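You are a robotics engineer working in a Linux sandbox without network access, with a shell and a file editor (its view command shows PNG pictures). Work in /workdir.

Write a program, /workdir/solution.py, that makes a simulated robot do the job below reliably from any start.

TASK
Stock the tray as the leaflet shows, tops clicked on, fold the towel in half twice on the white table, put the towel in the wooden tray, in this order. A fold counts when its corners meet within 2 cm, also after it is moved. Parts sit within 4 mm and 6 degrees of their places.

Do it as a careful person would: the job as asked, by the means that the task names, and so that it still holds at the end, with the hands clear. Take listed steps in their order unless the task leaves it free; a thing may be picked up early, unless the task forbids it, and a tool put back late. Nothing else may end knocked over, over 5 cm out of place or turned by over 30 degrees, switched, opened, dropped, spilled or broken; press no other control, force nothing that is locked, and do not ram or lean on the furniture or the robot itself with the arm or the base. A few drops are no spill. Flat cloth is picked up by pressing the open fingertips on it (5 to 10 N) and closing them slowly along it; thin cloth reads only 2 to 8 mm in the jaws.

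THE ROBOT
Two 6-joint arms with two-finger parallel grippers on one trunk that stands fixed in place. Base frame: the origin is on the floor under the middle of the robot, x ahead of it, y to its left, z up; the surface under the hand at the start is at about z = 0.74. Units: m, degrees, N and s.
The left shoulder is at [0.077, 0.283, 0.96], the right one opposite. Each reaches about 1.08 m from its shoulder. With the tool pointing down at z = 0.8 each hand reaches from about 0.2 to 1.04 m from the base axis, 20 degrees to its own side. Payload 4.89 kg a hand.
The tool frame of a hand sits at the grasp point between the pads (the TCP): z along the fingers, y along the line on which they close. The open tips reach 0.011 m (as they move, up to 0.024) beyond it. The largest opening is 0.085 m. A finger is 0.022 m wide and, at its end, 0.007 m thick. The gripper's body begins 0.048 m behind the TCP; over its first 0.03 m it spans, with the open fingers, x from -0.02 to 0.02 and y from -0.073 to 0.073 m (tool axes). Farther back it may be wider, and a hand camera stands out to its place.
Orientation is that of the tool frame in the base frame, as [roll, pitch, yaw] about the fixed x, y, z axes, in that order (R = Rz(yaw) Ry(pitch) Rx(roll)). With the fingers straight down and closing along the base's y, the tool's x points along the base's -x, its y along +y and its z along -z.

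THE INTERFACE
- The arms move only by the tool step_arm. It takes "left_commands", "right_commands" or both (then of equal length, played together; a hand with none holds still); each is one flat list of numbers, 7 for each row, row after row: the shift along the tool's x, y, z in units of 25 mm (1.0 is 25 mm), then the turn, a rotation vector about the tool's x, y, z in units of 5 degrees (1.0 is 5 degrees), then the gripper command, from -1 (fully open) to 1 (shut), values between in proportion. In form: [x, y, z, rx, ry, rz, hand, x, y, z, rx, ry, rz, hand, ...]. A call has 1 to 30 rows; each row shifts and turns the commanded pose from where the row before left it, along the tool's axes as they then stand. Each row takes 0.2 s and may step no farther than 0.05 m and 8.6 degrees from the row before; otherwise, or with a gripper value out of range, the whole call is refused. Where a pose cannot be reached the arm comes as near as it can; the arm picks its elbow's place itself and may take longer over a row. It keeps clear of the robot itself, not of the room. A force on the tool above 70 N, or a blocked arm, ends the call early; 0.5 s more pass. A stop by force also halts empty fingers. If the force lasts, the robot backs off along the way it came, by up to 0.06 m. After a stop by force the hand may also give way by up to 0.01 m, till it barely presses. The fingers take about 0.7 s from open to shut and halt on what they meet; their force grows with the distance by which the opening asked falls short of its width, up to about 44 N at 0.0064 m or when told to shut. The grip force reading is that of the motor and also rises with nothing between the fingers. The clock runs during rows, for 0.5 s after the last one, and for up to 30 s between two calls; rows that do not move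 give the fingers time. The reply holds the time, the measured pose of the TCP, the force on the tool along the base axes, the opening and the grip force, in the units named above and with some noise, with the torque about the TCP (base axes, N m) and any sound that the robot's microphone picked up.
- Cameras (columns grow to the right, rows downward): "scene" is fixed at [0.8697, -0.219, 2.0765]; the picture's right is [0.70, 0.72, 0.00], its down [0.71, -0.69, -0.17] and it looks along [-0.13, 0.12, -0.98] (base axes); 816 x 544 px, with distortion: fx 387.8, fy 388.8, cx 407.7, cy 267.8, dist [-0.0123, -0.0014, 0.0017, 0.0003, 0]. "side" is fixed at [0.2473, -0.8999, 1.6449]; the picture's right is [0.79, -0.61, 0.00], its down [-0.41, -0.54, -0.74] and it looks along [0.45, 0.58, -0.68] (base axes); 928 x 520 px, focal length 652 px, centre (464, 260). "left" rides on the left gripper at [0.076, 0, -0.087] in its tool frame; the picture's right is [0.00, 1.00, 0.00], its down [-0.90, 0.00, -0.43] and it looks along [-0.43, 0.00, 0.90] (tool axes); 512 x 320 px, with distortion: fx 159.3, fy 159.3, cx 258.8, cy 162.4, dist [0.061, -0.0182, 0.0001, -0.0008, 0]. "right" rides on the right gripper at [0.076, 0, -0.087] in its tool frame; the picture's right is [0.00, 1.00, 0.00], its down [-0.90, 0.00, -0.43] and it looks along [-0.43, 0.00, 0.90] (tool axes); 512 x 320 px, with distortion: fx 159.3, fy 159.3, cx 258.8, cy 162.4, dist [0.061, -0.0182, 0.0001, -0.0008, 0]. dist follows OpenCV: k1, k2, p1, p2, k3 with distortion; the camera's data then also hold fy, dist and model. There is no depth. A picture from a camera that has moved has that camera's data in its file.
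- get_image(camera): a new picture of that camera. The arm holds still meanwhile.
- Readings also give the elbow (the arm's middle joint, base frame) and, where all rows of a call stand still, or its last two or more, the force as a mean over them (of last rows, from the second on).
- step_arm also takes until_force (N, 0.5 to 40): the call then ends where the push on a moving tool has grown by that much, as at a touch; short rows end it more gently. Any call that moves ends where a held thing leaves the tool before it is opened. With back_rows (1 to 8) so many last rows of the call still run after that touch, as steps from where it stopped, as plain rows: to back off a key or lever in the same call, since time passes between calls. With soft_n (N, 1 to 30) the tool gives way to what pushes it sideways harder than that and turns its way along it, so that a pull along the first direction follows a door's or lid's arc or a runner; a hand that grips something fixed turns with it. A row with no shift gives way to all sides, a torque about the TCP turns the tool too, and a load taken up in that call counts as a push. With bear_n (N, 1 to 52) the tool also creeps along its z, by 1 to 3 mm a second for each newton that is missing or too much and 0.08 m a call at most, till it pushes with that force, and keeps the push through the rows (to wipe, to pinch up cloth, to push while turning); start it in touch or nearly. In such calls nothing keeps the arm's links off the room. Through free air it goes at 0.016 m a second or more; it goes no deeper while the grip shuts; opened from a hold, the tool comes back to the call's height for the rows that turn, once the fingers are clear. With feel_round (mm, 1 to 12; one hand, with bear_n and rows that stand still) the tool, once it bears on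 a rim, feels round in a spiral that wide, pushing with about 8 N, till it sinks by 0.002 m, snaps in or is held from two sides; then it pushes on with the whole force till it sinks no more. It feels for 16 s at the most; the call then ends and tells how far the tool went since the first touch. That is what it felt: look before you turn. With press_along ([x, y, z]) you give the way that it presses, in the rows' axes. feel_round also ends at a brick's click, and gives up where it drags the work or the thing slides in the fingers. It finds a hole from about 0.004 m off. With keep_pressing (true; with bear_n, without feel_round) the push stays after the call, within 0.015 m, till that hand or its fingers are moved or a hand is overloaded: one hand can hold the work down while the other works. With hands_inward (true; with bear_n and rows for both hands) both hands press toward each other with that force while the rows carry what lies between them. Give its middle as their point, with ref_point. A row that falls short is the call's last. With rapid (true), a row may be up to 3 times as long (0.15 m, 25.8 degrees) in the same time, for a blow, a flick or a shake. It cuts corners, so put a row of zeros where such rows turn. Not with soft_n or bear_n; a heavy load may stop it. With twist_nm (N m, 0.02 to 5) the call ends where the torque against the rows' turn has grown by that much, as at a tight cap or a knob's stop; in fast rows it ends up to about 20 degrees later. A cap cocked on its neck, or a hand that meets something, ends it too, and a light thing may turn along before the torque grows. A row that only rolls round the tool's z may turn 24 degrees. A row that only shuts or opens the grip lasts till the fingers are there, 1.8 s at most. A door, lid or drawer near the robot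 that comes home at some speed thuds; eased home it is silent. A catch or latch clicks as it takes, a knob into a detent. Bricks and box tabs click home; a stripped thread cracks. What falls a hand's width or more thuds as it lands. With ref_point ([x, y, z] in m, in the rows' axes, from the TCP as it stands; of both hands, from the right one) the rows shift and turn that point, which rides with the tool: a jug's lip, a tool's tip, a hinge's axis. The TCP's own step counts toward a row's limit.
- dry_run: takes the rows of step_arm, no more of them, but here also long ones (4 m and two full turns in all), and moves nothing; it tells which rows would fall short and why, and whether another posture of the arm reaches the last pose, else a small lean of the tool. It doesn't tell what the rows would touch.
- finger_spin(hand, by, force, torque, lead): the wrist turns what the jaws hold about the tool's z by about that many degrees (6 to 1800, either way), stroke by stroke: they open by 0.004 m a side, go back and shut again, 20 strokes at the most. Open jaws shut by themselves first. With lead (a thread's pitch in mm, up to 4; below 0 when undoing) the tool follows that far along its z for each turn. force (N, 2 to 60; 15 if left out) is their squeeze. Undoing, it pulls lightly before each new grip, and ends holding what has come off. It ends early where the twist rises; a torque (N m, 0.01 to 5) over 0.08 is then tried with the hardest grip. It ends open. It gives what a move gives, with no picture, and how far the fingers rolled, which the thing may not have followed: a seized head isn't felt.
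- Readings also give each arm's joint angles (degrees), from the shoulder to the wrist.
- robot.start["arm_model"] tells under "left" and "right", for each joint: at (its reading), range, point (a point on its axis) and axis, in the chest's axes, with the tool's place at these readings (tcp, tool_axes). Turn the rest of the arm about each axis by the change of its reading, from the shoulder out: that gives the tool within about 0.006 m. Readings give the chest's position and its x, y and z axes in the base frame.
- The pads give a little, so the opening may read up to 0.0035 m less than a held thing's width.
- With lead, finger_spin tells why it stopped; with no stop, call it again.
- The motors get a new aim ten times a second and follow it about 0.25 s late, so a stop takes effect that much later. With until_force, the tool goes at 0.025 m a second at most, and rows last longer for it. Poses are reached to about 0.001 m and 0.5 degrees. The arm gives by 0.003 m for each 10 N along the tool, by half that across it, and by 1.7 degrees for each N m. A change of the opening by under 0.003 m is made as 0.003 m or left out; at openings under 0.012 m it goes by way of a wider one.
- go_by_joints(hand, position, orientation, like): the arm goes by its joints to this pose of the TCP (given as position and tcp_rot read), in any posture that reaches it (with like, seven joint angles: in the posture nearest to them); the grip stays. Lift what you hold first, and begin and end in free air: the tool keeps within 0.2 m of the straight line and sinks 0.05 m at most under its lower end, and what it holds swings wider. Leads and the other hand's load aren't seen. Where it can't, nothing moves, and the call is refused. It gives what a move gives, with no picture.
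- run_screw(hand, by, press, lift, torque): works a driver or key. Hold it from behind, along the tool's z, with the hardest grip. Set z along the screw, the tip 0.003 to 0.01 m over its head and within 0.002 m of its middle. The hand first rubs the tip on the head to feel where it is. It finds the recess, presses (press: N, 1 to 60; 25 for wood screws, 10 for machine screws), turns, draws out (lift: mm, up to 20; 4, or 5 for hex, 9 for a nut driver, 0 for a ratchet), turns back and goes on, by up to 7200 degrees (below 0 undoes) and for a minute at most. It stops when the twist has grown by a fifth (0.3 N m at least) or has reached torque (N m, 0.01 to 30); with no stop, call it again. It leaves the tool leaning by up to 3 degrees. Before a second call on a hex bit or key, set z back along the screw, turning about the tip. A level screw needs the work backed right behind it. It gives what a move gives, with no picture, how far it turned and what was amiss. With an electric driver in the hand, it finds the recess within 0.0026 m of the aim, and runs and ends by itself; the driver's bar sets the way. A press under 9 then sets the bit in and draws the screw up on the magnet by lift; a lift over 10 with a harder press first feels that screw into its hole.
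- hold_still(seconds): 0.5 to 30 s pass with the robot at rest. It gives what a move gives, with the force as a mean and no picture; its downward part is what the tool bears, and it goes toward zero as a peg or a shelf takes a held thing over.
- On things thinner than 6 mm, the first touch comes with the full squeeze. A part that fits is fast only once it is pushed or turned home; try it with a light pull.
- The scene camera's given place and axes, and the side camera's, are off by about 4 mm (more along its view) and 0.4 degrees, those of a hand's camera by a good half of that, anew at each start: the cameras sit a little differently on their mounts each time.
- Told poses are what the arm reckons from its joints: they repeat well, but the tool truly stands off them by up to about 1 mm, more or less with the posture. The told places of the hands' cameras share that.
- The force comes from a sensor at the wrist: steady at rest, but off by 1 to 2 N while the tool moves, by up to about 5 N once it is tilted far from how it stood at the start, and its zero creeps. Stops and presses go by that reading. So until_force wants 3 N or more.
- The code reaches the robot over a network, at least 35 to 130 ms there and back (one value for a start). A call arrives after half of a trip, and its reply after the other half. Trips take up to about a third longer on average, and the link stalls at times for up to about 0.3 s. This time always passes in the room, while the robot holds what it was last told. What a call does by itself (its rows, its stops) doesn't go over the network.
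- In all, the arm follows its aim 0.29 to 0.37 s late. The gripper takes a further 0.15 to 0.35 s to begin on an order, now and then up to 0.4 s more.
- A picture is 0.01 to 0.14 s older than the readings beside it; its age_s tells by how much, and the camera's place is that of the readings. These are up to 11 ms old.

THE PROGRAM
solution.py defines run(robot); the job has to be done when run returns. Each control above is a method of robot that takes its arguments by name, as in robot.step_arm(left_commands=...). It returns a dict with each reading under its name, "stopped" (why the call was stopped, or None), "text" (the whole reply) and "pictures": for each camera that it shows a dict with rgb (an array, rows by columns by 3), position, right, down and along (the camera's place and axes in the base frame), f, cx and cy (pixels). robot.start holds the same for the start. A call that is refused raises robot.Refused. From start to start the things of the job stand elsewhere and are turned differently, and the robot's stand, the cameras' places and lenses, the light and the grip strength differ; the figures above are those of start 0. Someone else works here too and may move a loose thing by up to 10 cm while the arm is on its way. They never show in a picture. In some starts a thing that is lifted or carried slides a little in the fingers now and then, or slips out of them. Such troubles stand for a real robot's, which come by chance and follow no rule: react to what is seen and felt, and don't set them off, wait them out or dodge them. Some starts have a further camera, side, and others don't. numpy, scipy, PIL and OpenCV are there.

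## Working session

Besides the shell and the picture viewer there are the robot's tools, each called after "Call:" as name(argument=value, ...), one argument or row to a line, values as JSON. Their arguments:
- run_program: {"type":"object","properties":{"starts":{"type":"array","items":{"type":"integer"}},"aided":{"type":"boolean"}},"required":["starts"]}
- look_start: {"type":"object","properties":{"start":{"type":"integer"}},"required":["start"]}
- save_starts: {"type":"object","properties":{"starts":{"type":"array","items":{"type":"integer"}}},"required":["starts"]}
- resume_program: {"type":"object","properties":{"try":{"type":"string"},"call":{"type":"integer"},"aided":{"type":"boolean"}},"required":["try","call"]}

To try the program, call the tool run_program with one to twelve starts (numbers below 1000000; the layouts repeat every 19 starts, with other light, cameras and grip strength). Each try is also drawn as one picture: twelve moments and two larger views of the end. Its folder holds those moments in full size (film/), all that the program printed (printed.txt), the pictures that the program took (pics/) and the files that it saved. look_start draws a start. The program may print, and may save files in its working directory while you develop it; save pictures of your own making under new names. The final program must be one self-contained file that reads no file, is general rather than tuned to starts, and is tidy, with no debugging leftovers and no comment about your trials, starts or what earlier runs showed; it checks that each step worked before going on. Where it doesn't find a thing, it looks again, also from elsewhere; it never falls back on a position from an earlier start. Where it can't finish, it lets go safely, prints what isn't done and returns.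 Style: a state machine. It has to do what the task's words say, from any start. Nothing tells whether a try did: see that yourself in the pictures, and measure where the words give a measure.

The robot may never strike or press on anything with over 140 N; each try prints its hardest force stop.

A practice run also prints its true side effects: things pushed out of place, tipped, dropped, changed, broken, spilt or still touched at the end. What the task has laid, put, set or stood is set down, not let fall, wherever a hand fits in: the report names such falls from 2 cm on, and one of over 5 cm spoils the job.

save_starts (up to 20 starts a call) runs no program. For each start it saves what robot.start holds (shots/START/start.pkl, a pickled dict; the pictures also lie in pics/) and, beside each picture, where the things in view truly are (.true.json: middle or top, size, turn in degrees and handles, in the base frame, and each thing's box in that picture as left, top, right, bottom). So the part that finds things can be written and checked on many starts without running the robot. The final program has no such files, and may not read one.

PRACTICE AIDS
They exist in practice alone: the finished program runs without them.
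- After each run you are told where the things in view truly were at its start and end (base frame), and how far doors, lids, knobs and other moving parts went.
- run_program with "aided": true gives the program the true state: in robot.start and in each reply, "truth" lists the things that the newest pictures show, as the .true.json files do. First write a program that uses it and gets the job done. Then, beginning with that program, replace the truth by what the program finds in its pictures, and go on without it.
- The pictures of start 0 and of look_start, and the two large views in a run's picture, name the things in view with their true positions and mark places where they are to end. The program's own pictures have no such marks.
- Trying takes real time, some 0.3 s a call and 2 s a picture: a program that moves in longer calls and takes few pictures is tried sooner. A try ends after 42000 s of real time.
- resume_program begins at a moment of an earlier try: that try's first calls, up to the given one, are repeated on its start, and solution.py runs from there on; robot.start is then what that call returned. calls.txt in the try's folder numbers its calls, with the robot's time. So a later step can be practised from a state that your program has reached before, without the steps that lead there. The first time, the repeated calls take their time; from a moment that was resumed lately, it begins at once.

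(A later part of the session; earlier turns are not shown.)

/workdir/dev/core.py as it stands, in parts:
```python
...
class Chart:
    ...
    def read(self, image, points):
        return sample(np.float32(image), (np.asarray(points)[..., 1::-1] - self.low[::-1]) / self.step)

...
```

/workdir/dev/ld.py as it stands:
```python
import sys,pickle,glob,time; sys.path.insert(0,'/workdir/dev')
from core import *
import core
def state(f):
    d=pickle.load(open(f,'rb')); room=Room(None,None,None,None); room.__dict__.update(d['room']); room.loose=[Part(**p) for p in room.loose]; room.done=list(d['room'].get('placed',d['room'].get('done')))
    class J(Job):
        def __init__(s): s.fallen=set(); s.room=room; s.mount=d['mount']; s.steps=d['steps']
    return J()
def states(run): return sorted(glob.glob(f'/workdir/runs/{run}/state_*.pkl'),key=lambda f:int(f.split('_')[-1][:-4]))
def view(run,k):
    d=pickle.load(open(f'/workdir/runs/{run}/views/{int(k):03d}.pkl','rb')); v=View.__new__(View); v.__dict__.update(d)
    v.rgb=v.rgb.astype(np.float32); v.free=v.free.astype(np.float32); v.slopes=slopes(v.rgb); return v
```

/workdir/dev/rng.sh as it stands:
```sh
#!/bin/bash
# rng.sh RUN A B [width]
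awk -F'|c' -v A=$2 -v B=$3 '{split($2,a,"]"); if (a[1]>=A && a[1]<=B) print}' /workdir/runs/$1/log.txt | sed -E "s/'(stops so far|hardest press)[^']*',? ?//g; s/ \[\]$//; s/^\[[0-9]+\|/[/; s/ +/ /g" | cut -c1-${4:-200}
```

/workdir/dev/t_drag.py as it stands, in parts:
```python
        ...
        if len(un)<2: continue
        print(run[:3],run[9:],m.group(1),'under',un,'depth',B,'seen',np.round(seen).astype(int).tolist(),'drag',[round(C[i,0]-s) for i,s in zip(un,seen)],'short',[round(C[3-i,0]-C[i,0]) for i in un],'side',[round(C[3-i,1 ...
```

Call:
run_program(
  starts=[76,78,80,82,85,86,87,88,89,90,91,92],
  aided=true,
)

```text
start 76: the program ran to its end; ended at 1729 s after 910 calls; force stops 0; side effects: none; picture: runs/030_start76/film.png
truly, at the start (base frame, m): oil cruet middle [0.553, 0.446, 0.791], turned 141.0 degrees; vinegar cruet middle [0.773, 0.436, 0.791], turned -87.0 degrees; salt shaker middle [0.511, 0.214, 0.77], turned -170.0 degrees; pepper shaker middle [0.479, 0.445, 0.77], turned 21.0 degrees; pourer middle [0.645, 0.357, 0.75], turned 96.0 degrees; pourer middle [0.764, 0.329, 0.75], turned 135.0 degrees; shaker top middle [0.839, 0.214, 0.748], turned 27.0 degrees; shaker top middle [0.73, 0.23, 0.748], turned 170.0 degrees; towel middle [0.537, 0.044, 0.761], its own corners [[0.499, -0.074, 0.744], [0.581, -0.073, 0.741], [0.578, 0.137, 0.741], [0.432, 0.096, 0.742]], 25% lying open; white table top [0.734, -0.07, 0.74], turned -90.0 degrees; wooden tray top [0.535, -0.365, 0.746], turned -90.0 degrees; pourer holder middle [0.484, 0.345, 0.75], turned -90.0 degrees; wooden tray middle [0.569, -0.365, 0.753], turned -90.0 degrees
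truly, at the end (base frame, m): oil cruet middle [0.672, -0.266, 0.797], turned 156.0 degrees; vinegar cruet middle [0.672, -0.331, 0.797], turned -73.0 degrees; salt shaker middle [0.673, -0.398, 0.776], turned -171.0 degrees; pepper shaker middle [0.672, -0.465, 0.776], turned 39.0 degrees; pourer middle [0.672, -0.331, 0.862], turned -152.0 degrees; pourer middle [0.672, -0.266, 0.862], turned -154.0 degrees; shaker top middle [0.673, -0.398, 0.807], turned 40.0 degrees; shaker top middle [0.672, -0.465, 0.807], turned -168.0 degrees; towel middle [0.551, 0.026, 0.742], its own corners [[0.446, 0.17, 0.744], [0.452, -0.113, 0.759], [0.446, -0.116, 0.741], [0.445, 0.173, 0.742]], 51% lying open; white table top [0.734, -0.07, 0.74], turned -90.0 degrees; wooden tray top [0.535, -0.365, 0.746], turned -90.0 degrees; pourer holder middle [0.484, 0.345, 0.75], turned -90.0 degrees; wooden tray middle [0.569, -0.365, 0.753], turned -90.0 degrees; leaflet middle [0.891, -0.38, 0.873], turned -83.0 degrees
the top has been moved
the pepper is not where it was
whole job done at 967
no corner of the towel could be taken
the towel does not come to lie flat
the towel got away on its way (None)
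)["pictures"][camera]
                       ~~~~~~~~~~~~~~~~~~~~^^^^^^^^^^^^^^^
  File "solution.py", line 2128, in g
    if _time.time() - _T0 > _LIMIT[0]: raise TimeoutError('dev time limit')
                                       ^^^^^^^^^^^^^^^^^^^^^^^^^^^^^^^^^^^^
TimeoutError: dev time limit

start 78: the program ran to its end; ended at 1920 s after 928 calls; force stops 0; side effects: class towel is still touched; picture: runs/030_start78/film.png
truly, at the start (base frame, m): oil cruet middle [0.555, 0.452, 0.791], turned -127.0 degrees; vinegar cruet middle [0.92, 0.374, 0.791], turned -145.0 degrees; salt shaker middle [0.588, 0.199, 0.77], turned 171.0 degrees; pepper shaker middle [0.856, 0.11, 0.77], turned -84.0 degrees; pourer middle [0.682, 0.295, 0.75], turned 122.0 degrees; pourer middle [0.499, 0.134, 0.75], turned 146.0 degrees; shaker top middle [0.757, 0.39, 0.748], turned -17.0 degrees; shaker top middle [0.907, 0.178, 0.748], turned -113.0 degrees; towel middle [0.685, 0.065, 0.76], its own corners [[0.65, -0.068, 0.741], [0.744, -0.038, 0.744], [0.811, 0.178, 0.756], [0.558, 0.149, 0.741]], 33% lying open; white table top [0.834, -0.07, 0.74], turned -90.0 degrees; wooden tray top [0.635, -0.365, 0.746], turned -90.0 degrees; pourer holder middle [0.584, 0.345, 0.75], turned -90.0 degrees; wooden tray middle [0.669, -0.365, 0.753], turned -90.0 degrees; leaflet middle [0.996, -0.181, 0.873], turned -102.0 degrees
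truly, at the end (base frame, m): oil cruet middle [0.773, -0.265, 0.797], turned -109.0 degrees; vinegar cruet middle [0.771, -0.331, 0.797], turned -145.0 degrees; salt shaker middle [0.77, -0.397, 0.776], turned 120.0 degrees; pepper shaker middle [0.769, -0.464, 0.776], turned -76.0 degrees; pourer middle [0.771, -0.331, 0.862], turned -172.0 degrees; pourer middle [0.773, -0.265, 0.862], turned -174.0 degrees; shaker top middle [0.769, -0.464, 0.807], turned -3.0 degrees; shaker top middle [0.77, -0.397, 0.807], turned -93.0 degrees; towel middle [0.666, 0.014, 0.742], its own corners [[0.81, -0.095, 0.741], [0.515, -0.088, 0.741], [0.517, -0.088, 0.743], [0.806, -0.094, 0.75]], 52% lying open; white table top [0.834, -0.07, 0.74], turned -90.0 degrees; wooden tray top [0.636, -0.362, 0.746], turned -91.0 degrees; pourer holder middle [0.584, 0.345, 0.75], turned -90.0 degrees; leaflet middle [0.996, -0.181, 0.873], turned -102.0 degrees; wooden tray middle [0.67, -0.363, 0.753], turned -91.0 degrees
the vinegar did not go into its place
the top has been moved
a hand did not get where it should (stopped in row 6 (right hand): the held thing left the tool; the commanded pose is now the measured one)
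whole job done at 1204
the towel does not come to lie flat
the towel's side stays tucked in
)["pictures"][camera]
                       ~~~~~~~~~~~~~~~~~~~~^^^^^^^^^^^^^^^
  File "solution.py", line 2128, in g
    if _time.time() - _T0 > _LIMIT[0]: raise TimeoutError('dev time limit')
                                       ^^^^^^^^^^^^^^^^^^^^^^^^^^^^^^^^^^^^
TimeoutError: dev time limit

start 80: the program ran to its end; ended at 1541 s after 774 calls; force stops 0; side effects: none; picture: runs/030_start80/film.png
truly, at the start (base frame, m): oil cruet middle [0.602, 0.477, 0.791], turned -80.0 degrees; vinegar cruet middle [0.499, 0.46, 0.791], turned 173.0 degrees; salt shaker middle [0.582, 0.262, 0.77], turned -114.0 degrees; pepper shaker middle [0.693, 0.353, 0.77], turned -42.0 degrees; pourer middle [0.856, 0.388, 0.75], turned 81.0 degrees; pourer middle [0.545, 0.171, 0.75], turned -101.0 degrees; shaker top middle [0.889, 0.302, 0.748], turned 97.0 degrees; shaker top middle [0.685, 0.443, 0.748], turned 15.0 degrees; towel middle [0.646, 0.128, 0.764], its own corners [[0.593, 0.023, 0.741], [0.687, 0.07, 0.741], [0.771, 0.225, 0.758], [0.618, 0.157, 0.778]], 24% lying open; white table top [0.784, -0.02, 0.74], turned -90.0 degrees; wooden tray top [0.585, -0.315, 0.746], turned -90.0 degrees; pourer holder middle [0.534, 0.395, 0.75], turned -90.0 degrees; wooden tray middle [0.619, -0.315, 0.753], turned -90.0 degrees
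truly, at the end (base frame, m): oil cruet middle [0.721, -0.216, 0.797], turned -65.0 degrees; vinegar cruet middle [0.722, -0.282, 0.797], turned -169.0 degrees; salt shaker middle [0.722, -0.349, 0.776], turned -114.0 degrees; pepper shaker middle [0.722, -0.414, 0.776], turned -27.0 degrees; pourer middle [0.722, -0.282, 0.862], turned -169.0 degrees; pourer middle [0.721, -0.216, 0.862], turned -172.0 degrees; shaker top middle [0.722, -0.349, 0.807], turned 115.0 degrees; shaker top middle [0.722, -0.414, 0.807], turned 33.0 degrees; towel middle [0.582, -0.305, 0.75], its own corners [[0.519, -0.202, 0.753], [0.511, -0.201, 0.747], [0.51, -0.199, 0.749], [0.511, -0.206, 0.753]], 26% lying open; white table top [0.784, -0.02, 0.74], turned -90.0 degrees; wooden tray top [0.585, -0.315, 0.746], turned -90.0 degrees; wooden tray middle [0.619, -0.315, 0.753], turned -90.0 degrees; leaflet middle [0.94, -0.281, 0.873], turned -103.0 degrees; pourer holder middle [0.534, 0.395, 0.75], turned -90.0 degrees
whole job done at 892
the end of the hanging towel is out of reach
the towel got away on its way (stopped in row 15 (right hand): the held thing left the tool; the commanded pose is now the measured one)
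the towel got away on its way (stopped in row 15 (right hand): the held thing left the tool; the commanded pose is now the measured one)
the towel got away on its way (stopped in row 15 (right hand): the held thing left the tool; the commanded pose is now the measured one)
the towel got away on its way (stopped in row 15 (right hand): the held thing left the tool; the commanded pose is now the measured one)
)["pictures"][camera]
                       ~~~~~~~~~~~~~~~~~~~~^^^^^^^^^^^^^^^
  File "solution.py", line 2128, in g
    if _time.time() - _T0 > _LIMIT[0]: raise TimeoutError('dev time limit')
                                       ^^^^^^^^^^^^^^^^^^^^^^^^^^^^^^^^^^^^
TimeoutError: dev time limit

start 82: the program ran to its end; ended at 1696 s after 867 calls; force stops 0; side effects: class towel is still touched; picture: runs/030_start82/film.png
truly, at the start (base frame, m): oil cruet middle [0.574, 0.272, 0.791], turned -102.0 degrees; vinegar cruet middle [0.763, 0.309, 0.791], turned 92.0 degrees; salt shaker middle [0.575, 0.487, 0.77], turned -1.0 degrees; pepper shaker middle [0.941, 0.27, 0.77], turned 33.0 degrees; pourer middle [0.668, 0.205, 0.75], turned -151.0 degrees; pourer middle [0.791, 0.414, 0.75], turned -155.0 degrees; shaker top middle [0.668, 0.468, 0.748], turned -33.0 degrees; shaker top middle [1.018, 0.38, 0.748], turned -110.0 degrees; towel middle [0.771, 0.072, 0.762], its own corners [[0.727, -0.026, 0.741], [0.808, 0.023, 0.741], [0.819, 0.198, 0.778], [0.642, 0.089, 0.763]], 22% lying open; white table top [0.884, -0.02, 0.74], turned -90.0 degrees; wooden tray top [0.685, -0.315, 0.746], turned -90.0 degrees; pourer holder middle [0.634, 0.395, 0.75], turned -90.0 degrees; wooden tray middle [0.719, -0.315, 0.753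], turned -90.0 degrees; leaflet middle [1.007, -0.29, 0.873], turned -84.0 degrees
truly, at the end (base frame, m): oil cruet middle [0.821, -0.215, 0.797], turned -87.0 degrees; vinegar cruet middle [0.821, -0.282, 0.797], turned 106.0 degrees; salt shaker middle [0.822, -0.348, 0.776], turned 15.0 degrees; pepper shaker middle [0.822, -0.414, 0.776], turned 49.0 degrees; pourer middle [0.821, -0.215, 0.862], turned -170.0 degrees; pourer middle [0.821, -0.282, 0.862], turned 168.0 degrees; shaker top middle [0.822, -0.414, 0.807], turned -17.0 degrees; shaker top middle [0.822, -0.348, 0.807], turned -92.0 degrees; towel middle [0.727, 0.07, 0.876], its own corners [[0.72, 0.172, 0.947], [0.718, 0.177, 0.936], [0.719, 0.17, 0.944], [0.72, 0.173, 0.942]], 7% lying open; white table top [0.884, -0.02, 0.74], turned -90.0 degrees; wooden tray top [0.685, -0.315, 0.746], turned -90.0 degrees; pourer holder middle [0.634, 0.395, 0.75], turned -90.0 degrees; wooden tray middle [0.719, -0.315, 0.753], turned -90.0 degrees; leaflet middle [1.007, -0.29, 0.873], turned -84.0 degrees
the towel's side stays tucked in
the towel got away on its way (stopped in row 11 (right hand): the held thing left the tool; the commanded pose is now the measured one)
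the towel's near edge does not lie as it should
whole job done at 1285
ptions))
                             ~~~~~~~~~~~~~~~~~~~^^^^^^^^^^^^^^^^^^^^^^^
  File "solution.py", line 2128, in g
    if _time.time() - _T0 > _LIMIT[0]: raise TimeoutError('dev time limit')
                                       ^^^^^^^^^^^^^^^^^^^^^^^^^^^^^^^^^^^^
TimeoutError: dev time limit

start 85: the program ran to its end; ended at 1737 s after 884 calls; force stops 0; side effects: class towel is still touched; picture: runs/030_start85/film.png
truly, at the start (base frame, m): oil cruet middle [0.83, 0.337, 0.791], turned 92.0 degrees; vinegar cruet middle [0.681, 0.472, 0.791], turned 63.0 degrees; salt shaker middle [0.602, 0.474, 0.77], turned -18.0 degrees; pepper shaker middle [0.757, 0.24, 0.77], turned -92.0 degrees; pourer middle [0.646, 0.274, 0.75], turned -176.0 degrees; pourer middle [0.596, 0.224, 0.75], turned 155.0 degrees; shaker top middle [0.931, 0.206, 0.748], turned 152.0 degrees; shaker top middle [0.855, 0.427, 0.748], turned 78.0 degrees; towel middle [0.761, 0.097, 0.762], its own corners [[0.732, -0.023, 0.768], [0.805, 0.029, 0.741], [0.865, 0.2, 0.741], [0.629, 0.193, 0.742]], 28% lying open; white table top [0.884, -0.07, 0.74], turned -90.0 degrees; wooden tray top [0.685, -0.365, 0.746], turned -90.0 degrees; pourer holder middle [0.634, 0.345, 0.75], turned -90.0 degrees
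truly, at the end (base frame, m): oil cruet middle [0.822, -0.266, 0.797], turned 112.0 degrees; vinegar cruet middle [0.822, -0.331, 0.797], turned 78.0 degrees; salt shaker middle [0.822, -0.398, 0.776], turned -4.0 degrees; pepper shaker middle [0.822, -0.464, 0.776], turned -78.0 degrees; pourer middle [0.822, -0.331, 0.862], turned -171.0 degrees; pourer middle [0.822, -0.266, 0.862], turned 168.0 degrees; shaker top middle [0.822, -0.398, 0.807], turned -179.0 degrees; shaker top middle [0.822, -0.464, 0.807], turned 90.0 degrees; towel middle [0.715, 0.011, 0.742], its own corners [[0.566, -0.093, 0.75], [0.859, -0.094, 0.744], [0.86, -0.097, 0.742], [0.566, -0.091, 0.741]], 52% lying open; white table top [0.884, -0.07, 0.74], turned -90.0 degrees; wooden tray top [0.686, -0.365, 0.746], turned -90.0 degrees; pourer holder middle [0.634, 0.345, 0.75], turned -90.0 degrees; wooden tray middle [0.72, -0.365, 0.753], turned -90.0 degrees; leaflet middle [1.102, -0.319, 0.873], turned -94.0 degrees
the top is not in the jaws
a hand did not get where it should (stopped in row 22 (left hand): the held thing left the tool; the commanded pose is now the measured one)
the corners of the fold do not meet
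no corner of the towel could be taken
the corners of the fold do not meet
)["pictures"][camera]
                       ~~~~~~~~~~~~~~~~~~~~^^^^^^^^^^^^^^^
  File "solution.py", line 2128, in g
    if _time.time() - _T0 > _LIMIT[0]: raise TimeoutError('dev time limit')
                                       ^^^^^^^^^^^^^^^^^^^^^^^^^^^^^^^^^^^^
TimeoutError: dev time limit

start 86: the program ran to its end; ended at 1707 s after 852 calls; force stops 0; side effects: class towel is still touched; picture: runs/030_start86/film.png
truly, at the start (base frame, m): oil cruet middle [0.626, 0.198, 0.791], turned 176.0 degrees; vinegar cruet middle [0.517, 0.104, 0.791], turned 28.0 degrees; salt shaker middle [0.861, 0.315, 0.77], turned -46.0 degrees; pepper shaker middle [0.732, 0.32, 0.77], turned -33.0 degrees; pourer middle [0.658, 0.321, 0.75], turned -26.0 degrees; pourer middle [0.741, 0.415, 0.75], turned 47.0 degrees; shaker top middle [0.555, 0.463, 0.748], turned 138.0 degrees; shaker top middle [0.819, 0.433, 0.748], turned 63.0 degrees; towel middle [0.712, 0.02, 0.761], its own corners [[0.675, -0.102, 0.741], [0.77, -0.051, 0.741], [0.819, 0.143, 0.761], [0.648, 0.066, 0.774]], 27% lying open; white table top [0.834, -0.07, 0.74], turned -90.0 degrees; wooden tray top [0.635, -0.365, 0.746], turned -90.0 degrees; pourer holder middle [0.584, 0.345, 0.75], turned -90.0 degrees; wooden tray middle [0.669, -0.365, 0.753], turned -90.0 degrees
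truly, at the end (base frame, m): oil cruet middle [0.772, -0.266, 0.797], turned -170.0 degrees; vinegar cruet middle [0.772, -0.332, 0.797], turned 43.0 degrees; salt shaker middle [0.772, -0.398, 0.776], turned -31.0 degrees; pepper shaker middle [0.771, -0.463, 0.776], turned -17.0 degrees; pourer middle [0.772, -0.266, 0.862], turned 135.0 degrees; pourer middle [0.772, -0.332, 0.862], turned 170.0 degrees; shaker top middle [0.771, -0.463, 0.807], turned 153.0 degrees; shaker top middle [0.772, -0.398, 0.807], turned 79.0 degrees; towel middle [0.728, -0.363, 0.861], its own corners [[0.718, -0.261, 0.933], [0.715, -0.262, 0.933], [0.715, -0.262, 0.935], [0.716, -0.264, 0.935]], 7% lying open; white table top [0.834, -0.07, 0.74], turned -90.0 degrees; wooden tray top [0.635, -0.365, 0.746], turned -90.0 degrees; wooden tray middle [0.669, -0.365, 0.753], turned -90.0 degrees; leaflet middle [1.01, -0.391, 0.873], turned -79.0 degrees
whole job done at 874
the corners of the fold do not meet
the towel's side stays tucked in
the towel got away on its way (stopped in row 21 (right hand): the held thing left the tool; the commanded pose is now the measured one)
ptions))
                             ~~~~~~~~~~~~~~~~~~~^^^^^^^^^^^^^^^^^^^^^^^
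  File "solution.py", line 2128, in g
    if _time.time() - _T0 > _LIMIT[0]: raise TimeoutError('dev time limit')
                                       ^^^^^^^^^^^^^^^^^^^^^^^^^^^^^^^^^^^^
TimeoutError: dev time limit

start 87: the program ran to its end; ended at 1712 s after 847 calls; force stops 0; side effects: class towel is still touched; picture: runs/030_start87/film.png
truly, at the start (base frame, m): oil cruet middle [0.589, -0.002, 0.791], turned 178.0 degrees; vinegar cruet middle [0.716, 0.213, 0.791], turned 112.0 degrees; salt shaker middle [0.601, 0.193, 0.77], turned -156.0 degrees; pepper shaker middle [0.978, 0.245, 0.77], turned -63.0 degrees; pourer middle [0.583, 0.411, 0.75], turned 151.0 degrees; pourer middle [0.882, 0.254, 0.75], turned 8.0 degrees; shaker top middle [0.803, 0.297, 0.748], turned -170.0 degrees; shaker top middle [0.72, 0.305, 0.748], turned -45.0 degrees; towel middle [0.731, -0.011, 0.762], its own corners [[0.664, -0.118, 0.741], [0.763, -0.12, 0.748], [0.828, 0.11, 0.77], [0.638, 0.068, 0.743]], 25% lying open; white table top [0.834, -0.12, 0.74], turned -90.0 degrees; wooden tray top [0.635, -0.415, 0.746], turned -90.0 degrees; pourer holder middle [0.584, 0.295, 0.75], turned -90.0 degrees; wooden tray middle [0.669, -0.415, 0.753], turned -90.0 degrees
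truly, at the end (base frame, m): oil cruet middle [0.772, -0.317, 0.797], turned -167.0 degrees; vinegar cruet middle [0.772, -0.383, 0.797], turned 127.0 degrees; salt shaker middle [0.772, -0.448, 0.776], turned -131.0 degrees; pepper shaker middle [0.773, -0.514, 0.776], turned -48.0 degrees; pourer middle [0.772, -0.383, 0.862], turned -170.0 degrees; pourer middle [0.772, -0.317, 0.862], turned 170.0 degrees; shaker top middle [0.772, -0.448, 0.807], turned -155.0 degrees; shaker top middle [0.773, -0.514, 0.807], turned -33.0 degrees; towel middle [0.737, 0.047, 1.372], its own corners [[0.736, 0.053, 1.442], [0.698, 0.019, 1.499], [0.746, 0.006, 1.19], [0.72, 0.038, 1.132]], 13% lying open; white table top [0.834, -0.12, 0.74], turned -90.0 degrees; wooden tray top [0.636, -0.415, 0.746], turned -90.0 degrees; pourer holder middle [0.584, 0.295, 0.75], turned -90.0 degrees
the salt is not in the jaws
whole job done at 1001
whole job done at 1355
no corner of the towel could be taken
ptions))
                             ~~~~~~~~~~~~~~~~~~~^^^^^^^^^^^^^^^^^^^^^^^
  File "solution.py", line 2128, in g
    if _time.time() - _T0 > _LIMIT[0]: raise TimeoutError('dev time limit')
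                                       ^^^^^^^^^^^^^^^^^^^^^^^^^^^^^^^^^^^^
TimeoutError: dev time limit

start 88: the program ran to its end; ended at 1660 s after 871 calls; force stops 0; side effects: none; picture: runs/030_start88/film.png
truly, at the start (base frame, m): oil cruet middle [0.489, 0.054, 0.791], turned -68.0 degrees; vinegar cruet middle [0.69, 0.225, 0.791], turned 166.0 degrees; salt shaker middle [0.631, 0.333, 0.77], turned 21.0 degrees; pepper shaker middle [0.495, 0.217, 0.77], turned -127.0 degrees; pourer middle [0.467, 0.309, 0.75], turned -150.0 degrees; pourer middle [0.781, 0.265, 0.75], turned 140.0 degrees; shaker top middle [0.846, 0.372, 0.748], turned -134.0 degrees; shaker top middle [0.493, 0.387, 0.748], turned 7.0 degrees; towel middle [0.635, -0.045, 0.762], its own corners [[0.573, -0.157, 0.741], [0.661, -0.163, 0.744], [0.748, 0.086, 0.761], [0.543, 0.052, 0.742]], 28% lying open; white table top [0.784, -0.12, 0.74], turned -90.0 degrees; wooden tray top [0.585, -0.415, 0.746], turned -90.0 degrees; pourer holder middle [0.534, 0.295, 0.75], turned -90.0 degrees; wooden tray middle [0.619, -0.415, 0.753], turned -90.0 degrees; leaflet middle [0.925, -0.245, 0.873], turned -87.0 degrees
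truly, at the end (base frame, m): oil cruet middle [0.722, -0.316, 0.797], turned -53.0 degrees; vinegar cruet middle [0.722, -0.382, 0.797], turned -178.0 degrees; salt shaker middle [0.722, -0.449, 0.776], turned 36.0 degrees; pepper shaker middle [0.722, -0.514, 0.776], turned -112.0 degrees; pourer middle [0.722, -0.382, 0.862], turned 170.0 degrees; pourer middle [0.722, -0.316, 0.862], turned -171.0 degrees; shaker top middle [0.722, -0.449, 0.807], turned -104.0 degrees; shaker top middle [0.722, -0.514, 0.807], turned 38.0 degrees; towel middle [0.577, -0.421, 0.75], its own corners [[0.503, -0.524, 0.749], [0.506, -0.526, 0.749], [0.513, -0.526, 0.752], [0.504, -0.524, 0.747]], 26% lying open; white table top [0.784, -0.12, 0.74], turned -90.0 degrees; wooden tray top [0.585, -0.415, 0.746], turned -90.0 degrees
whole job done at 928
whole job done at 1313
whole job done at 1656

start 89: the program ran to its end; ended at 1506 s after 811 calls; force stops 0; side effects: none; picture: runs/030_start89/film.png
truly, at the start (base frame, m): oil cruet middle [0.64, 0.241, 0.791], turned -150.0 degrees; vinegar cruet middle [0.511, 0.408, 0.791], turned -176.0 degrees; salt shaker middle [0.524, 0.155, 0.77], turned -132.0 degrees; pepper shaker middle [0.557, 0.476, 0.77], turned -7.0 degrees; pourer middle [0.741, 0.31, 0.75], turned -28.0 degrees; pourer middle [0.495, 0.269, 0.75], turned 141.0 degrees; shaker top middle [0.822, 0.216, 0.748], turned 176.0 degrees; shaker top middle [0.886, 0.333, 0.748], turned -61.0 degrees; towel middle [0.724, 0.015, 0.761], its own corners [[0.698, -0.106, 0.741], [0.778, -0.045, 0.741], [0.828, 0.138, 0.741], [0.634, 0.072, 0.759]], 27% lying open; white table top [0.834, -0.07, 0.74], turned -90.0 degrees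; wooden tray top [0.635, -0.365, 0.746], turned -90.0 degrees; pourer holder middle [0.584, 0.345, 0.75], turned -90.0 degrees; wooden tray middle [0.669, -0.365, 0.753], turned -90.0 degrees
truly, at the end (base frame, m): oil cruet middle [0.772, -0.266, 0.797], turned -134.0 degrees; vinegar cruet middle [0.772, -0.332, 0.797], turned -161.0 degrees; salt shaker middle [0.773, -0.398, 0.776], turned -117.0 degrees; pepper shaker middle [0.772, -0.464, 0.776], turned 8.0 degrees; pourer middle [0.772, -0.332, 0.862], turned 170.0 degrees; pourer middle [0.772, -0.266, 0.862], turned -171.0 degrees; shaker top middle [0.773, -0.398, 0.807], turned -169.0 degrees; shaker top middle [0.772, -0.464, 0.807], turned -46.0 degrees; towel middle [0.629, -0.369, 0.75], its own corners [[0.569, -0.475, 0.752], [0.555, -0.473, 0.747], [0.554, -0.473, 0.75], [0.557, -0.468, 0.752]], 26% lying open; white table top [0.834, -0.07, 0.74], turned -90.0 degrees; wooden tray top [0.635, -0.365, 0.746], turned -90.0 degrees
whole job done at 906
the corners of the fold do not meet
whole job done at 1503

start 90: the program ran to its end; ended at 1548 s after 756 calls; force stops 0; side effects: none; picture: runs/030_start90/film.png
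truly, at the start (base frame, m): oil cruet middle [0.578, 0.383, 0.791], turned -61.0 degrees; vinegar cruet middle [0.54, 0.062, 0.791], turned -174.0 degrees; salt shaker middle [0.746, 0.232, 0.77], turned 151.0 degrees; pepper shaker middle [0.833, 0.41, 0.77], turned -59.0 degrees; pourer middle [0.867, 0.216, 0.75], turned 96.0 degrees; pourer middle [0.57, 0.231, 0.75], turned -74.0 degrees; shaker top middle [0.913, 0.309, 0.748], turned 172.0 degrees; shaker top middle [0.758, 0.402, 0.748], turned -119.0 degrees; towel middle [0.726, -0.041, 0.76], its own corners [[0.702, -0.166, 0.741], [0.782, -0.143, 0.746], [0.804, 0.112, 0.764], [0.62, -0.024, 0.76]], 27% lying open; white table top [0.834, -0.12, 0.74], turned -90.0 degrees; wooden tray top [0.635, -0.415, 0.746], turned -90.0 degrees; pourer holder middle [0.584, 0.295, 0.75], turned -90.0 degrees; wooden tray middle [0.669, -0.415, 0.753], turned -90.0 degrees; leaflet middle [0.988, -0.375, 0.873], turned -95.0 degrees
truly, at the end (base frame, m): oil cruet middle [0.772, -0.316, 0.797], turned -45.0 degrees; vinegar cruet middle [0.772, -0.382, 0.797], turned -158.0 degrees; salt shaker middle [0.772, -0.448, 0.776], turned 167.0 degrees; pepper shaker middle [0.772, -0.514, 0.776], turned -44.0 degrees; pourer middle [0.772, -0.316, 0.862], turned 170.0 degrees; pourer middle [0.772, -0.382, 0.862], turned -170.0 degrees; shaker top middle [0.772, -0.448, 0.807], turned -169.0 degrees; shaker top middle [0.772, -0.514, 0.807], turned -103.0 degrees; towel middle [0.627, -0.422, 0.75], its own corners [[0.553, -0.522, 0.749], [0.556, -0.522, 0.751], [0.561, -0.525, 0.752], [0.554, -0.526, 0.747]], 26% lying open; white table top [0.834, -0.12, 0.74], turned -90.0 degrees; wooden tray top [0.635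, -0.415, 0.746], turned -90.0 degrees
the corners of the fold do not meet
no corner of the towel could be taken
the towel got away on its way (stopped in row 9 (left hand): the held thing left the tool; the commanded pose is now the measured one)
whole job done at 1543

start 91: the program ran to its end; ended at 1602 s after 827 calls; force stops 0; side effects: none; picture: runs/030_start91/film.png
truly, at the start (base frame, m): oil cruet middle [0.985, 0.317, 0.791], turned 157.0 degrees; vinegar cruet middle [0.88, 0.341, 0.791], turned 140.0 degrees; salt shaker middle [0.671, 0.272, 0.77], turned 28.0 degrees; pepper shaker middle [0.595, 0.081, 0.77], turned -128.0 degrees; pourer middle [0.578, 0.413, 0.75], turned 147.0 degrees; pourer middle [0.883, 0.203, 0.751], turned -84.0 degrees; shaker top middle [0.675, 0.444, 0.748], turned -48.0 degrees; shaker top middle [0.799, 0.376, 0.748], turned 57.0 degrees; towel middle [0.763, 0.07, 0.761], its own corners [[0.723, -0.056, 0.741], [0.802, 0.003, 0.741], [0.87, 0.181, 0.741], [0.704, 0.09, 0.777]], 27% lying open; white table top [0.884, -0.07, 0.74], turned -90.0 degrees; wooden tray top [0.685, -0.365, 0.746], turned -90.0 degrees; pourer holder middle [0.634, 0.345, 0.75], turned -90.0 degrees; wooden tray middle [0.719, -0.365, 0.753], turned -90.0 degrees
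truly, at the end (base frame, m): oil cruet middle [0.821, -0.266, 0.797], turned 172.0 degrees; vinegar cruet middle [0.821, -0.332, 0.797], turned 155.0 degrees; salt shaker middle [0.822, -0.398, 0.776], turned 43.0 degrees; pepper shaker middle [0.821, -0.465, 0.776], turned -113.0 degrees; pourer middle [0.821, -0.332, 0.862], turned -134.0 degrees; pourer middle [0.821, -0.266, 0.862], turned -154.0 degrees; shaker top middle [0.821, -0.465, 0.807], turned -35.0 degrees; shaker top middle [0.822, -0.398, 0.807], turned 66.0 degrees; towel middle [0.677, -0.37, 0.75], its own corners [[0.602, -0.47, 0.748], [0.607, -0.471, 0.75], [0.613, -0.475, 0.758], [0.603, -0.471, 0.747]], 26% lying open; white table top [0.884, -0.07, 0.74], turned -90.0 degrees; wooden tray top [0.685, -0.365, 0.746], turned -90.0 degrees
the top is not in the jaws
whole job done at 922
no corner of the towel could be taken
the towel got away on its way (stopped in row 12 (right hand): the held thing left the tool; the commanded pose is now the measured one)
the towel got away on its way (stopped in row 14 (right hand): the held thing left the tool; the commanded pose is now the measured one)
whole job done at 1598

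start 92: the program ran to its end; ended at 1680 s after 868 calls; force stops 0; side effects: class towel is still touched; picture: runs/030_start92/film.png
truly, at the start (base frame, m): oil cruet middle [0.748, 0.56, 0.791], turned 86.0 degrees; vinegar cruet middle [0.526, 0.355, 0.791], turned 101.0 degrees; salt shaker middle [0.526, 0.568, 0.77], turned 89.0 degrees; pepper shaker middle [0.605, 0.327, 0.77], turned -76.0 degrees; pourer middle [0.877, 0.504, 0.75], turned 82.0 degrees; pourer middle [0.773, 0.496, 0.75], turned 46.0 degrees; shaker top middle [0.75, 0.41, 0.748], turned 46.0 degrees; shaker top middle [0.946, 0.284, 0.748], turned 146.0 degrees; towel middle [0.642, 0.19, 0.765], its own corners [[0.61, 0.079, 0.741], [0.689, 0.14, 0.741], [0.734, 0.279, 0.741], [0.508, 0.254, 0.742]], 27% lying open; white table top [0.784, 0.03, 0.74], turned -90.0 degrees; wooden tray top [0.585, -0.265, 0.746], turned -90.0 degrees; pourer holder middle [0.534, 0.445, 0.75], turned -90.0 degrees; wooden tray middle [0.619, -0.265, 0.753], turned -90.0 degrees
truly, at the end (base frame, m): oil cruet middle [0.722, -0.166, 0.797], turned 101.0 degrees; vinegar cruet middle [0.723, -0.232, 0.797], turned 116.0 degrees; salt shaker middle [0.723, -0.299, 0.776], turned 112.0 degrees; pepper shaker middle [0.722, -0.365, 0.776], turned -33.0 degrees; pourer middle [0.722, -0.166, 0.862], turned -170.0 degrees; pourer middle [0.723, -0.232, 0.862], turned 154.0 degrees; shaker top middle [0.722, -0.365, 0.807], turned 63.0 degrees; shaker top middle [0.723, -0.299, 0.807], turned 161.0 degrees; towel middle [0.545, 0.179, 1.074], its own corners [[0.536, 0.055, 0.91], [0.519, -0.035, 1.19], [0.468, 0.324, 0.987], [0.515, 0.393, 1.146]], 27% lying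 open; white table top [0.784, 0.03, 0.74], turned -90.0 degrees; wooden tray top [0.587, -0.266, 0.746], turned -90.0 degrees; pourer holder middle [0.534, 0.445, 0.75], turned -90.0 degrees
the salt has been moved
the salt is not where it was
whole job done at 1084
the corners of the fold do not meet
no corner of the towel could be taken
ptions))
                             ~~~~~~~~~~~~~~~~~~~^^^^^^^^^^^^^^^^^^^^^^^
  File "solution.py", line 2128, in g
    if _time.time() - _T0 > _LIMIT[0]: raise TimeoutError('dev time limit')
                                       ^^^^^^^^^^^^^^^^^^^^^^^^^^^^^^^^^^^^
TimeoutError: dev time limit
```

```bash
cd /workdir && python dev/t_drag.py 030; python dev/t_gap.py 030; python dev/flow.py 030 | cut -c1-700
```

```text
030 76 453 under [2, 3] depth [21, 32] seen [39, 57] drag [0, 2] short [2, -2] side [3, 4] len 221 top 7 dip 50
030_start76 453 f1 [[4, 8], [1, -1]] true 5 | f2 open l [[5, 4], [2, 1]] true 11 | tray true 11 
030_start78 532 f1 [[-7, -1], [4, 1]] true 9 | f2 open r [[4, -2], [3, 1]] true 9 | tray true 10 
030_start80 388 f1 [[1, 2], [5, 0]] true 6 | f2 open r [[-4, 1], [-5, 0]] true 11 | tray true 8 
030_start80 702 f1 [[3, 2], [1, -2]] true 5 | f2 open l [[5, 2], [-6, 3]] true 9 | tray true 10 
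030_start82 589 f1 [[2, 4], [4, -9]] true 10 | f2 open r [[-5, 1], [3, -3]] true 9 | tray true 10 
030_start86 384 f1 [[1, 4], [3, 0]] true 8 | f2 open r [[4, -1], [1, 1]] true 6 | tray true 7 
030_start87 431 f1 [[-6, 1], [5, -4]] true 9 | f2 open r [[3, -3], [2, -3]] true 10 | tray true 13 
030_start87 616 f1 [[4, -1], [1, -1]] true 4 | f2 open r [[-11, 0], [-8, 3]] true 10 | tray true 6 
030_start88 402 f1 [[1, 3], [1, 0]] true 5 | f2 open r [[-7, 0], [-2, -1]] true 9 | tray true 8 
030_start88 610 f1 [[6, 3], [2, -1]] true 2 | f2 open l [[3, 2], [-2, 2]] true 7 | tray true 5 
030_start88 794 f1 [[5, 5], [0, 7]] true 9 | f2 open r [[2, 0], [1, -2]] true 5 | tray true 11 
030_start89 423 f1 [[0, 2], [3, -2]] true 5 | f2 open r [[-2, -1], [3, 0]] true 11 | tray true 11 
030_start89 728 f1 [[-7, 3], [6, -6]] true 9 | f2 open r [[7, -1], [6, 0]] true 10 | tray true 15 
030_start90 679 f1 [[2, 2], [2, 2]] true 4 | f2 open r [[4, -2], [4, 2]] true 6 | tray true 9 
030_start91 423 f1 [[8, 4], [0, -2]] true 5 | f2 open l [[4, 4], [-2, 2]] true 12 | tray true 11 
030_start91 751 f1 [[2, -3], [10, -4]] true 6 | f2 open r [[2, -1], [5, -2]] true 10 | tray true 16 
030_start92 514 f1 [[4, -1], [2, 0]] true 9 | f2 open l [[1, 0], [2, 0]] true 11 | tray true 9 
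start76  G331 htsht D369 F375 S385 L405 E409 O434 FOLD441 ck TURN457 E462 O480 FOLD487 ck E500 STOW518 ct524 | G529 htshtshtshtshtsht!nocorner !nocorner | G621 htsht D658 F664 S674 L684 E688 E715 E749 E783 !flat !flat | G787 ht D809 F815 S825 !away !away !away |ht D842 F848 S858 L868 E872 O890 FOLD897 ck 
start78  G391 htshtshtsht D459 F465 S475 L485 E489 O513 FOLD520 ck TURN536 E541 O558 FOLD565 ck E578 STOW595 ct601 | G606 htsht D643 F649 S659 L679 E683 E709 E728 E747 !flat !flat | G751 htsht D788 F794 S804 !tuck !tuck |ht D839 F845 S860 L880 E884 O901 FOLD908 ck TURN924 
start80  G266 htsht D303 sht D322 F328 S338 L348 E352 O369 FOLD376 ck TURN392 E397 O414 FOLD421 ck E434 STOW451 ct457 | G462 ht!reach !reach | G487 hts!away |hts!away |hts!away |hts!away |htshtshtshtsht D629 F635 S645 L655 E659 O683 FOLD690 ck TURN706 E711 O728 FOLD735 ck E748 STOW765 ct771 
start82  G257 htshtsht D312 F318 S328 !tuck !tuck |ht D363 !away !away |ht D378 F384 S394 L404 E408 E434 !edge !edge | G438 htshtshtsht D506 F512 S522 L542 E546 O570 FOLD577 ck TURN593 E598 O615 FOLD622 ck E635 STOW652 ct658 | G663 htshtshtsht D730 F736 S746 L756 E760 O784 FOLD791 ck TURN807 E812 O829 FOLD836 ck E849 STOW866 
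start85  G356 htsht D393 F399 S409 L419 E423 O447 FOLD454 ck !meet !meet | G470 htshtshtshtshtsht!nocorner !nocorner | G562 htsht D600 F606 S616 L636 E640 O657 FOLD664 ck !meet !meet | G680 htshtshtsht D748 F754 S764 L774 E778 E804 O821 L829 E833 O857 FOLD864 ck TURN880 
start86  G281 htsht D318 F324 S334 L344 E348 O365 FOLD372 ck TURN388 E393 O410 FOLD417 ck E430 STOW447 ct453 | G458 htsht D495 F501 S511 L521 E525 O542 FOLD549 ck !meet !meet | G565 htshtshtsht D633 F639 S649 !tuck !tuck |ht D684 !away !away |htsht D714 F720 S730 L740 E744 O768 FOLD775 ck TURN791 E796 O813 FOLD820 ck E833 STOW850 
start87  G320 htsht D358 F364 S374 L384 E388 O412 FOLD419 ck TURN435 E440 O464 FOLD471 ck E484 STOW501 ct507 | G512 htsht D550 F556 S566 L576 E580 O597 FOLD604 ck TURN620 E625 O642 FOLD649 ck E662 STOW679 ct685 | G690 htshtshtshtshtsht!nocorner !nocorner | G783 htshtshtsht
start88  G284 htshtsht D336 F342 S352 L362 E366 O383 FOLD390 ck TURN406 E411 O428 FOLD435 ck E448 STOW465 ct471 | G476 httshtsht D537 F543 S553 L563 E567 O591 FOLD598 ck TURN614 E619 O636 FOLD643 ck E656 STOW673 ct679 | G684 htsht D721 F727 S737 L747 E751 O775 FOLD782 ck TURN798 E803 O820 FOLD827 ck E840 STOW857 ct863 FIN868 
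start89  G271 htshtsht D323 F329 S339 L349 E353 O370 FOLD377 L383 E387 O404 FOLD411 ck TURN427 E432 O449 FOLD456 ck E469 STOW486 ct492 | G497 htsht D534 F540 S550 L560 E564 O581 FOLD588 ck !meet !meet | G604 htshtt D655 F661 S671 L681 E685 O709 FOLD716 ck TURN732 E737 O761 FOLD768 ck E781 STOW798 ct804 FIN809 
start90  G282 htsht D320 F326 S336 L346 E350 O374 FOLD381 ck !meet !meet | G397 htshtshtshtshtsht!nocorner !nocorner | G489 htsht D527 F533 S543 L553 E557 O581 !away !away |ht D596 F602 S612 L632 E636 O660 FOLD667 ck TURN683 E688 O705 FOLD712 ck E725 STOW742 ct748 FIN753 
start91  G312 htsht D350 F356 S366 L376 E380 O404 FOLD411 ck TURN427 E432 O449 FOLD456 ck E469 STOW486 ct492 | G497 htshtshtshtshtsht!nocorner !nocorner | G589 hts!away |hts!away |htsht D656 F662 S672 L682 E686 O703 L711 E715 O732 FOLD739 ck TURN755 E760 O777 FOLD784 ck E797 STOW814 ct820 FIN825 
start92  G388 htsht D427 F433 S448 L458 E462 O495 FOLD502 ck TURN518 E523 O541 FOLD548 ck E561 STOW579 ct585 | G590 htshtshtsht D657 F663 S673 L683 E687 O713 FOLD720 ck !meet !meet | G736 htshtshtshtshtsht!nocorner !nocorner | G829 htsht D867 Traceback (most recent call last):
  File "/workdir/dev/t_drag.py", line 11, in <module>
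    k=int(re.search(r'view (\d+)',L[m.end():]).group(1))
          ^^^^^^^^^^^^^^^^^^^^^^^^^^^^^^^^^^^^^^^^^^
AttributeError: 'NoneType' object has no attribute 'group'
```

```bash
cd /workdir && sed -i "s/        k=int(re.search(r'view (\\\\d+)',L\[m.end():\]).group(1))/        if 'view' not in L[m.end():m.end()+900]: continue\n&/" dev/t_drag.py && python - <<'E'
s=open('dev/t_drag.py').read()
s=s.replace("if 'view' not in L[m.end():m.end()+900]: continue","if not re.search(r'view (\\d+)',L[m.end():]): continue")
s=s.replace("'dip',st['rest'].get('dip'))","re.findall(r'uppermost .*? flaw (\\S+) .*? curl (\\d+)',L[m.end():].split('STATE')[0]),'REJ'*('TROUBLE' in L[m.end():].split('STATE')[0]))")
open('dev/t_drag.py','w').write(s)
E
python dev/t_drag.py 030; python dev/t_sc.py 030 0 | awk '$7+0<1.3'; python dev/t_sc.py 030 0 | wc -l
```

```text
030 76 453 under [2, 3] depth [21, 32] seen [39, 57] drag [0, 2] short [2, -2] side [3, 4] len 221 top 7 [('0', '2'), ('0', '3')] 
030 78 532 under [1, 0] depth [24, 32] seen [58, 65] drag [0, 3] short [-7, 4] side [-4, 9] len 214 top 18 [('0', '3'), ('0', '14')] 
030 78 920 under [1, 0] depth [22, 32] seen [43, 65] drag [-1, 4] short [1, 0] side [-2, 5] len 220 top 10 [('0', '3'), ('0', '6')] 
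030 80 388 under [3, 2] depth [17, 33] seen [31, 52] drag [-2, 0] short [3, 1] side [1, 6] len 221 top 7 [('0', '3'), ('0', '6')] 
030 80 702 under [2, 3] depth [28, 29] seen [73, 81] drag [-1, 3] short [2, -2] side [0, 2] len 219 top 8 [('0', '2'), ('0', '8')] 
030 82 589 under [3, 2] depth [34, 20] seen [71, 47] drag [4, 2] short [-2, 3] side [-3, -9] len 219 top 11 [('0', '4'), ('0', '2')] 
030 82 803 under [2, 3] depth [36, 15] seen [55, 30] drag [10, -1] short [-6, -1] side [-4, -2] len 217 top 8 [('0', '2'), ('0', '3')] 
030 85 466 under [1, 0] depth [33, 35] seen [63, 61] drag [4, -1] short [-6, 10] side [-3, -5] len 218 top 17 [('0', '3'), ('0', '7')] REJ
030 85 676 under [2, 3] depth [34, 15] seen [57, 39] drag [3, 0] short [1, -3] side [2, 3] len 219 top 11 [('0', '2'), ('0', '3')] REJ
030 85 876 under [3, 2] depth [30, 35] seen [52, 53] drag [-1, 4] short [-1, 1] side [1, 1] len 222 top 9 [('0', '0'), ('0', '6')] 
030 86 384 under [1, 0] depth [20, 32] seen [38, 55] drag [4, 1] short [-5, 2] side [0, 1] len 217 top 9 [('0', '3'), ('0', '8')] 
030 86 561 under [0, 1] depth [17, 17] seen [61, 58] drag [2, 2] short [-4, -18] side [5, 10] len 210 top 19 [('0', '8'), ('0', '8')] REJ
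030 86 787 under [2, 3] depth [36, 15] seen [61, 38] drag [3, 0] short [0, -5] side [1, 2] len 218 top 8 [('0', '1'), ('0', '5')] 
030 87 431 under [3, 2] depth [15, 29] seen [46, 58] drag [1, -2] short [-7, 7] side [-4, -1] len 216 top 18 [('0', '3'), ('0', '5')] 
030 87 616 under [1, 0] depth [31, 17] seen [55, 31] drag [3, 0] short [-1, 0] side [0, 1] len 219 top 9 [('0', '1'), ('0', '10')] 
030 88 402 under [3, 2] depth [16, 32] seen [43, 60] drag [-1, -1] short [1, 2] side [0, 7] len 221 top 13 [('0', '4'), ('0', '20')] 
030 88 610 under [2, 3] depth [33, 32] seen [73, 70] drag [6, 0] short [-2, 1] side [-1, 0] len 219 top 8 [('0', '4'), ('0', '4')] 
030 88 794 under [1, 0] depth [30, 32] seen [51, 53] drag [0, -3] short [4, 1] side [-1, 9] len 220 top 12 [('0', '1'), ('0', '9')] 
030 89 423 under [3, 2] depth [17, 31] seen [36, 55] drag [1, -1] short [-3, 7] side [-4, 3] len 220 top 17 [('0', '11'), ('0', '17')] 
030 89 600 under [2, 3] depth [39, 30] seen [60, 56] drag [5, 1] short [8, -4] side [-2, -3] len 219 top 14 [('0', '5'), ('0', '3')] REJ
030 89 728 under [3, 2] depth [17, 31] seen [45, 55] drag [0, -1] short [-8, 10] side [-2, 1] len 213 top 20 [('0', '8'), ('0', '25')] 
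030 90 393 under [2, 3] depth [35, 30] seen [45, 45] drag [1, 1] short [10, -2] side [4, -1] len 219 top 15 [('0', '2'), ('0', '4')] REJ
030 90 679 under [1, 0] depth [31, 31] seen [73, 65] drag [3, 4] short [-3, -3] side [0, 2] len 218 top 10 [('0', '2'), ('0', '6')] 
030 91 423 under [2, 3] depth [33, 30] seen [63, 64] drag [3, 3] short [4, -5] side [1, 1] len 219 top 9 [('0', '4'), ('0', '5')] 
030 91 751 under [1, 0] depth [33, 36] seen [84, 79] drag [2, 8] short [-3, 5] side [-2, 5] len 218 top 13 [('0', '1'), ('0', '19')] 
030 92 514 under [0, 1] depth [35, 32] seen [89, 82] drag [6, 4] short [-3, -3] side [-8, 0] len 219 top 8 [('0', '8'), ('0', '6')] 
030 92 732 under [3, 2] depth [15, 11] seen [65, 64] drag [-2, 0] short [-10, -3] side [-4, -3] len 211 top 19 [('21', '5'), ('0', '4')] REJ
0 -14 R 0 [69, 21] 0.0 after [70, -16, 21] 76 780 -11 30
0 33 L 2 [-12, -15] 0.0 after [50, 33, 9] 76 712 -12 29
1 27 L 1 [-6, 2] 0.0 after [-3, 28, 3] 76 746 -12 29
1 27 L 3 [-8, -16] 0.0 after [-4, 19, 25] 85 801 -10 30
1 30 L 1 [-4, 2] 0.0 after [0, 28, 4] 76 780 -10 29
1 31 R 1 [-20, 7] 0.0 after [-18, 32, 8] 78 744 -11 29
1 31 R 1 [-20, 8] 0.0 after [-19, 31, 8] 78 725 -11 30
1 32 R 1 [-18, -3] 0.0 after [53, -35, 4] 82 431 -11 30
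1 35 R 1 [-19, 1] 0.0 after [-16, 31, 10] 78 706 -10 29
1 36 R 3 [-16, -11] 0.0 after [51, 36, 9] 76 712 -11 30
1 40 R 3 [-14, -57] 0.0 after [-13, 41, -55] 76 746 -11 30
80
```

```bash
cd /workdir && for a in "76 529 621" "85 470 562" "90 397 489" "91 497 589" ; do set -- $a; dev/rng.sh 030_start$1 $2 $3 170 | grep -E "lowest_end|pinch |STATE (swap|lay)|TRUE" | awk '/TRUE/{t=$0;next} /lowest_end/{print t; print}' | cut -c1-170; echo; done
```

```text
[996|c540] TRUE [[368,130,683],[436,53,587],[429,53,576],[389,132,688]] R:c3[65, 41, 79]
[1002|c547] lowest_end ([802, 75, 1330], 187, 'c2 err [-19, 6, 13]') [60, 58, 41]
[1034|c555] TRUE [[455,-2,625],[369,64,795],[363,61,799],[359,-13,663]] L:c2[29, 6, 8]
[1040|c562] lowest_end ([786, 45, 1352], 217, 'c0 err [-58, 28, -13]') [57, 75, 97]
[1064|c570] TRUE [[389,47,752],[327,100,594],[373,95,575],[374,4,733]] R:c0[24, -32, 20]
[1070|c577] lowest_end ([774, 110, 1327], 194, 'c2 err [13, 3, 12]') [46, 40, 72]
[1093|c585] TRUE [[345,74,659],[296,63,852],[334,74,821],[354,38,636]] L:c2[23, 11, -30]
[1100|c592] lowest_end ([743, 44, 1382], 188, 'c3 err [5, -16, 6]') [105, 92, 109]
[1130|c600] TRUE [[377,79,776],[317,64,577],[338,61,579],[347,63,765]] R:c0[-1, 2, 15]
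[1136|c607] lowest_end ([740, 132, 1321], 199, 'c2 err [18, 50, 2]') [64, 58, 83]

[894|c481] TRUE [[179,69,698],[275,61,647],[256,77,647],[171,70,711]] L:c3[124, 4, 1]
[900|c488] lowest_end ([786, 75, 1415], 149, 'c2 err [-4, -19, 28]') [23, 16, 25]
[932|c496] TRUE [[112,116,622],[191,52,746],[174,54,764],[156,59,583]] R:c1[43, -6, -17]
[938|c503] lowest_end ([766, 145, 1297], 223, 'c3 err [73, 75, -26]') [83, 106, 116]
[965|c511] TRUE [[167,94,731],[219,64,573],[265,19,584],[241,87,703]] L:c0[114, 25, -14]
[971|c518] lowest_end ([763, 63, 1325], 244, 'c1 err [14, -20, 12]') [85, 84, 85]
[1002|c526] TRUE [[270,93,553],[226,78,747],[213,70,759],[279,40,630]] R:c2[22, 0, 5]
[1008|c533] lowest_end ([798, 132, 1285], 237, 'c0 err [-8, 24, -8]') [64, 85, 98]
[1031|c541] TRUE [[208,54,839],[160,-32,618],[235,30,559],[219,35,745]] L:c0[-5, -2, -11]
[1038|c548] lowest_end ([767, 60, 1308], 262, 'c2 err [-5, 8, 10]') [50, 51, 37]

[811|c408] TRUE [[216,6,713],[339,68,678],[338,65,654],[277,40,693]] L:c0[120, -60, 9]
[818|c415] lowest_end ([819, 29, 1418], 150, 'c1 err [-4, -6, 1]') [49, 60, 32]
[853|c423] TRUE [[244,30,559],[247,62,769],[223,50,787],[205,59,570]] R:c1[17, 1, -13]
[859|c430] lowest_end ([781, 98, 1235], 283, 'c0 err [51, 105, -65]') [67, 63, 39]
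[889|c438] TRUE [[175,23,759],[244,-31,585],[266,-42,583],[196,8,768]] L:c3[77, -66, -25]
[896|c445] lowest_end ([766, -52, 1347], 224, 'c2 err [16, 17, 25]') [117, 114, 33]
[926|c453] TRUE [[189,21,603],[205,42,791],[213,40,766],[153,78,632]] R:c2[38, -6, -48]
[932|c460] lowest_end ([782, 111, 1290], 228, 'c0 err [106, 129, -55]') [60, 69, 78]
[964|c468] TRUE [[157,-28,788],[233,61,576],[204,24,580],[181,-25,784]] L:c3[63, -102, -33]
[970|c475] lowest_end ([693, -11, 1326], 245, 'c2 err [3, -6, 7]') [52, 34, 84]

[948|c508] TRUE [[247,83,703],[299,79,609],[305,87,612],[247,80,686]] R:c0[60, 1, 57]
[954|c515] lowest_end ([797, 83, 1326], 194, 'c1 err [-42, -9, -24]') [60, 41, 53]
[981|c523] TRUE [[255,42,554],[168,77,711],[205,88,725],[262,23,567]] L:c2[105, 28, 23]
[987|c530] lowest_end ([785, 59, 1300], 270, 'c0 err [-9, -4, 6]') [57, 42, 16]
[1008|c538] TRUE [[193,59,765],[214,63,569],[238,67,574],[187,55,779]] R:c0[24, 1, -18]
[1014|c545] lowest_end ([730, 107, 1268], 253, 'c1 err [-15, 38, -42]') [72, 86, 73]
[1042|c553] TRUE [[308,3,574],[218,122,708],[271,118,725],[302,6,598]] L:c2[82, 79, 73]
[1048|c560] lowest_end ([837, 22, 1321], 249, 'c0 err [-4, 2, 8]') [46, 37, 38]
[1074|c568] TRUE [[188,56,769],[191,37,593],[206,53,570],[201,63,789]] R:c3[-2, 0, -18]
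[1080|c575] lowest_end ([789, 123, 1282], 239, 'c2 err [46, 58, -28]') [52, 31, 31]
```

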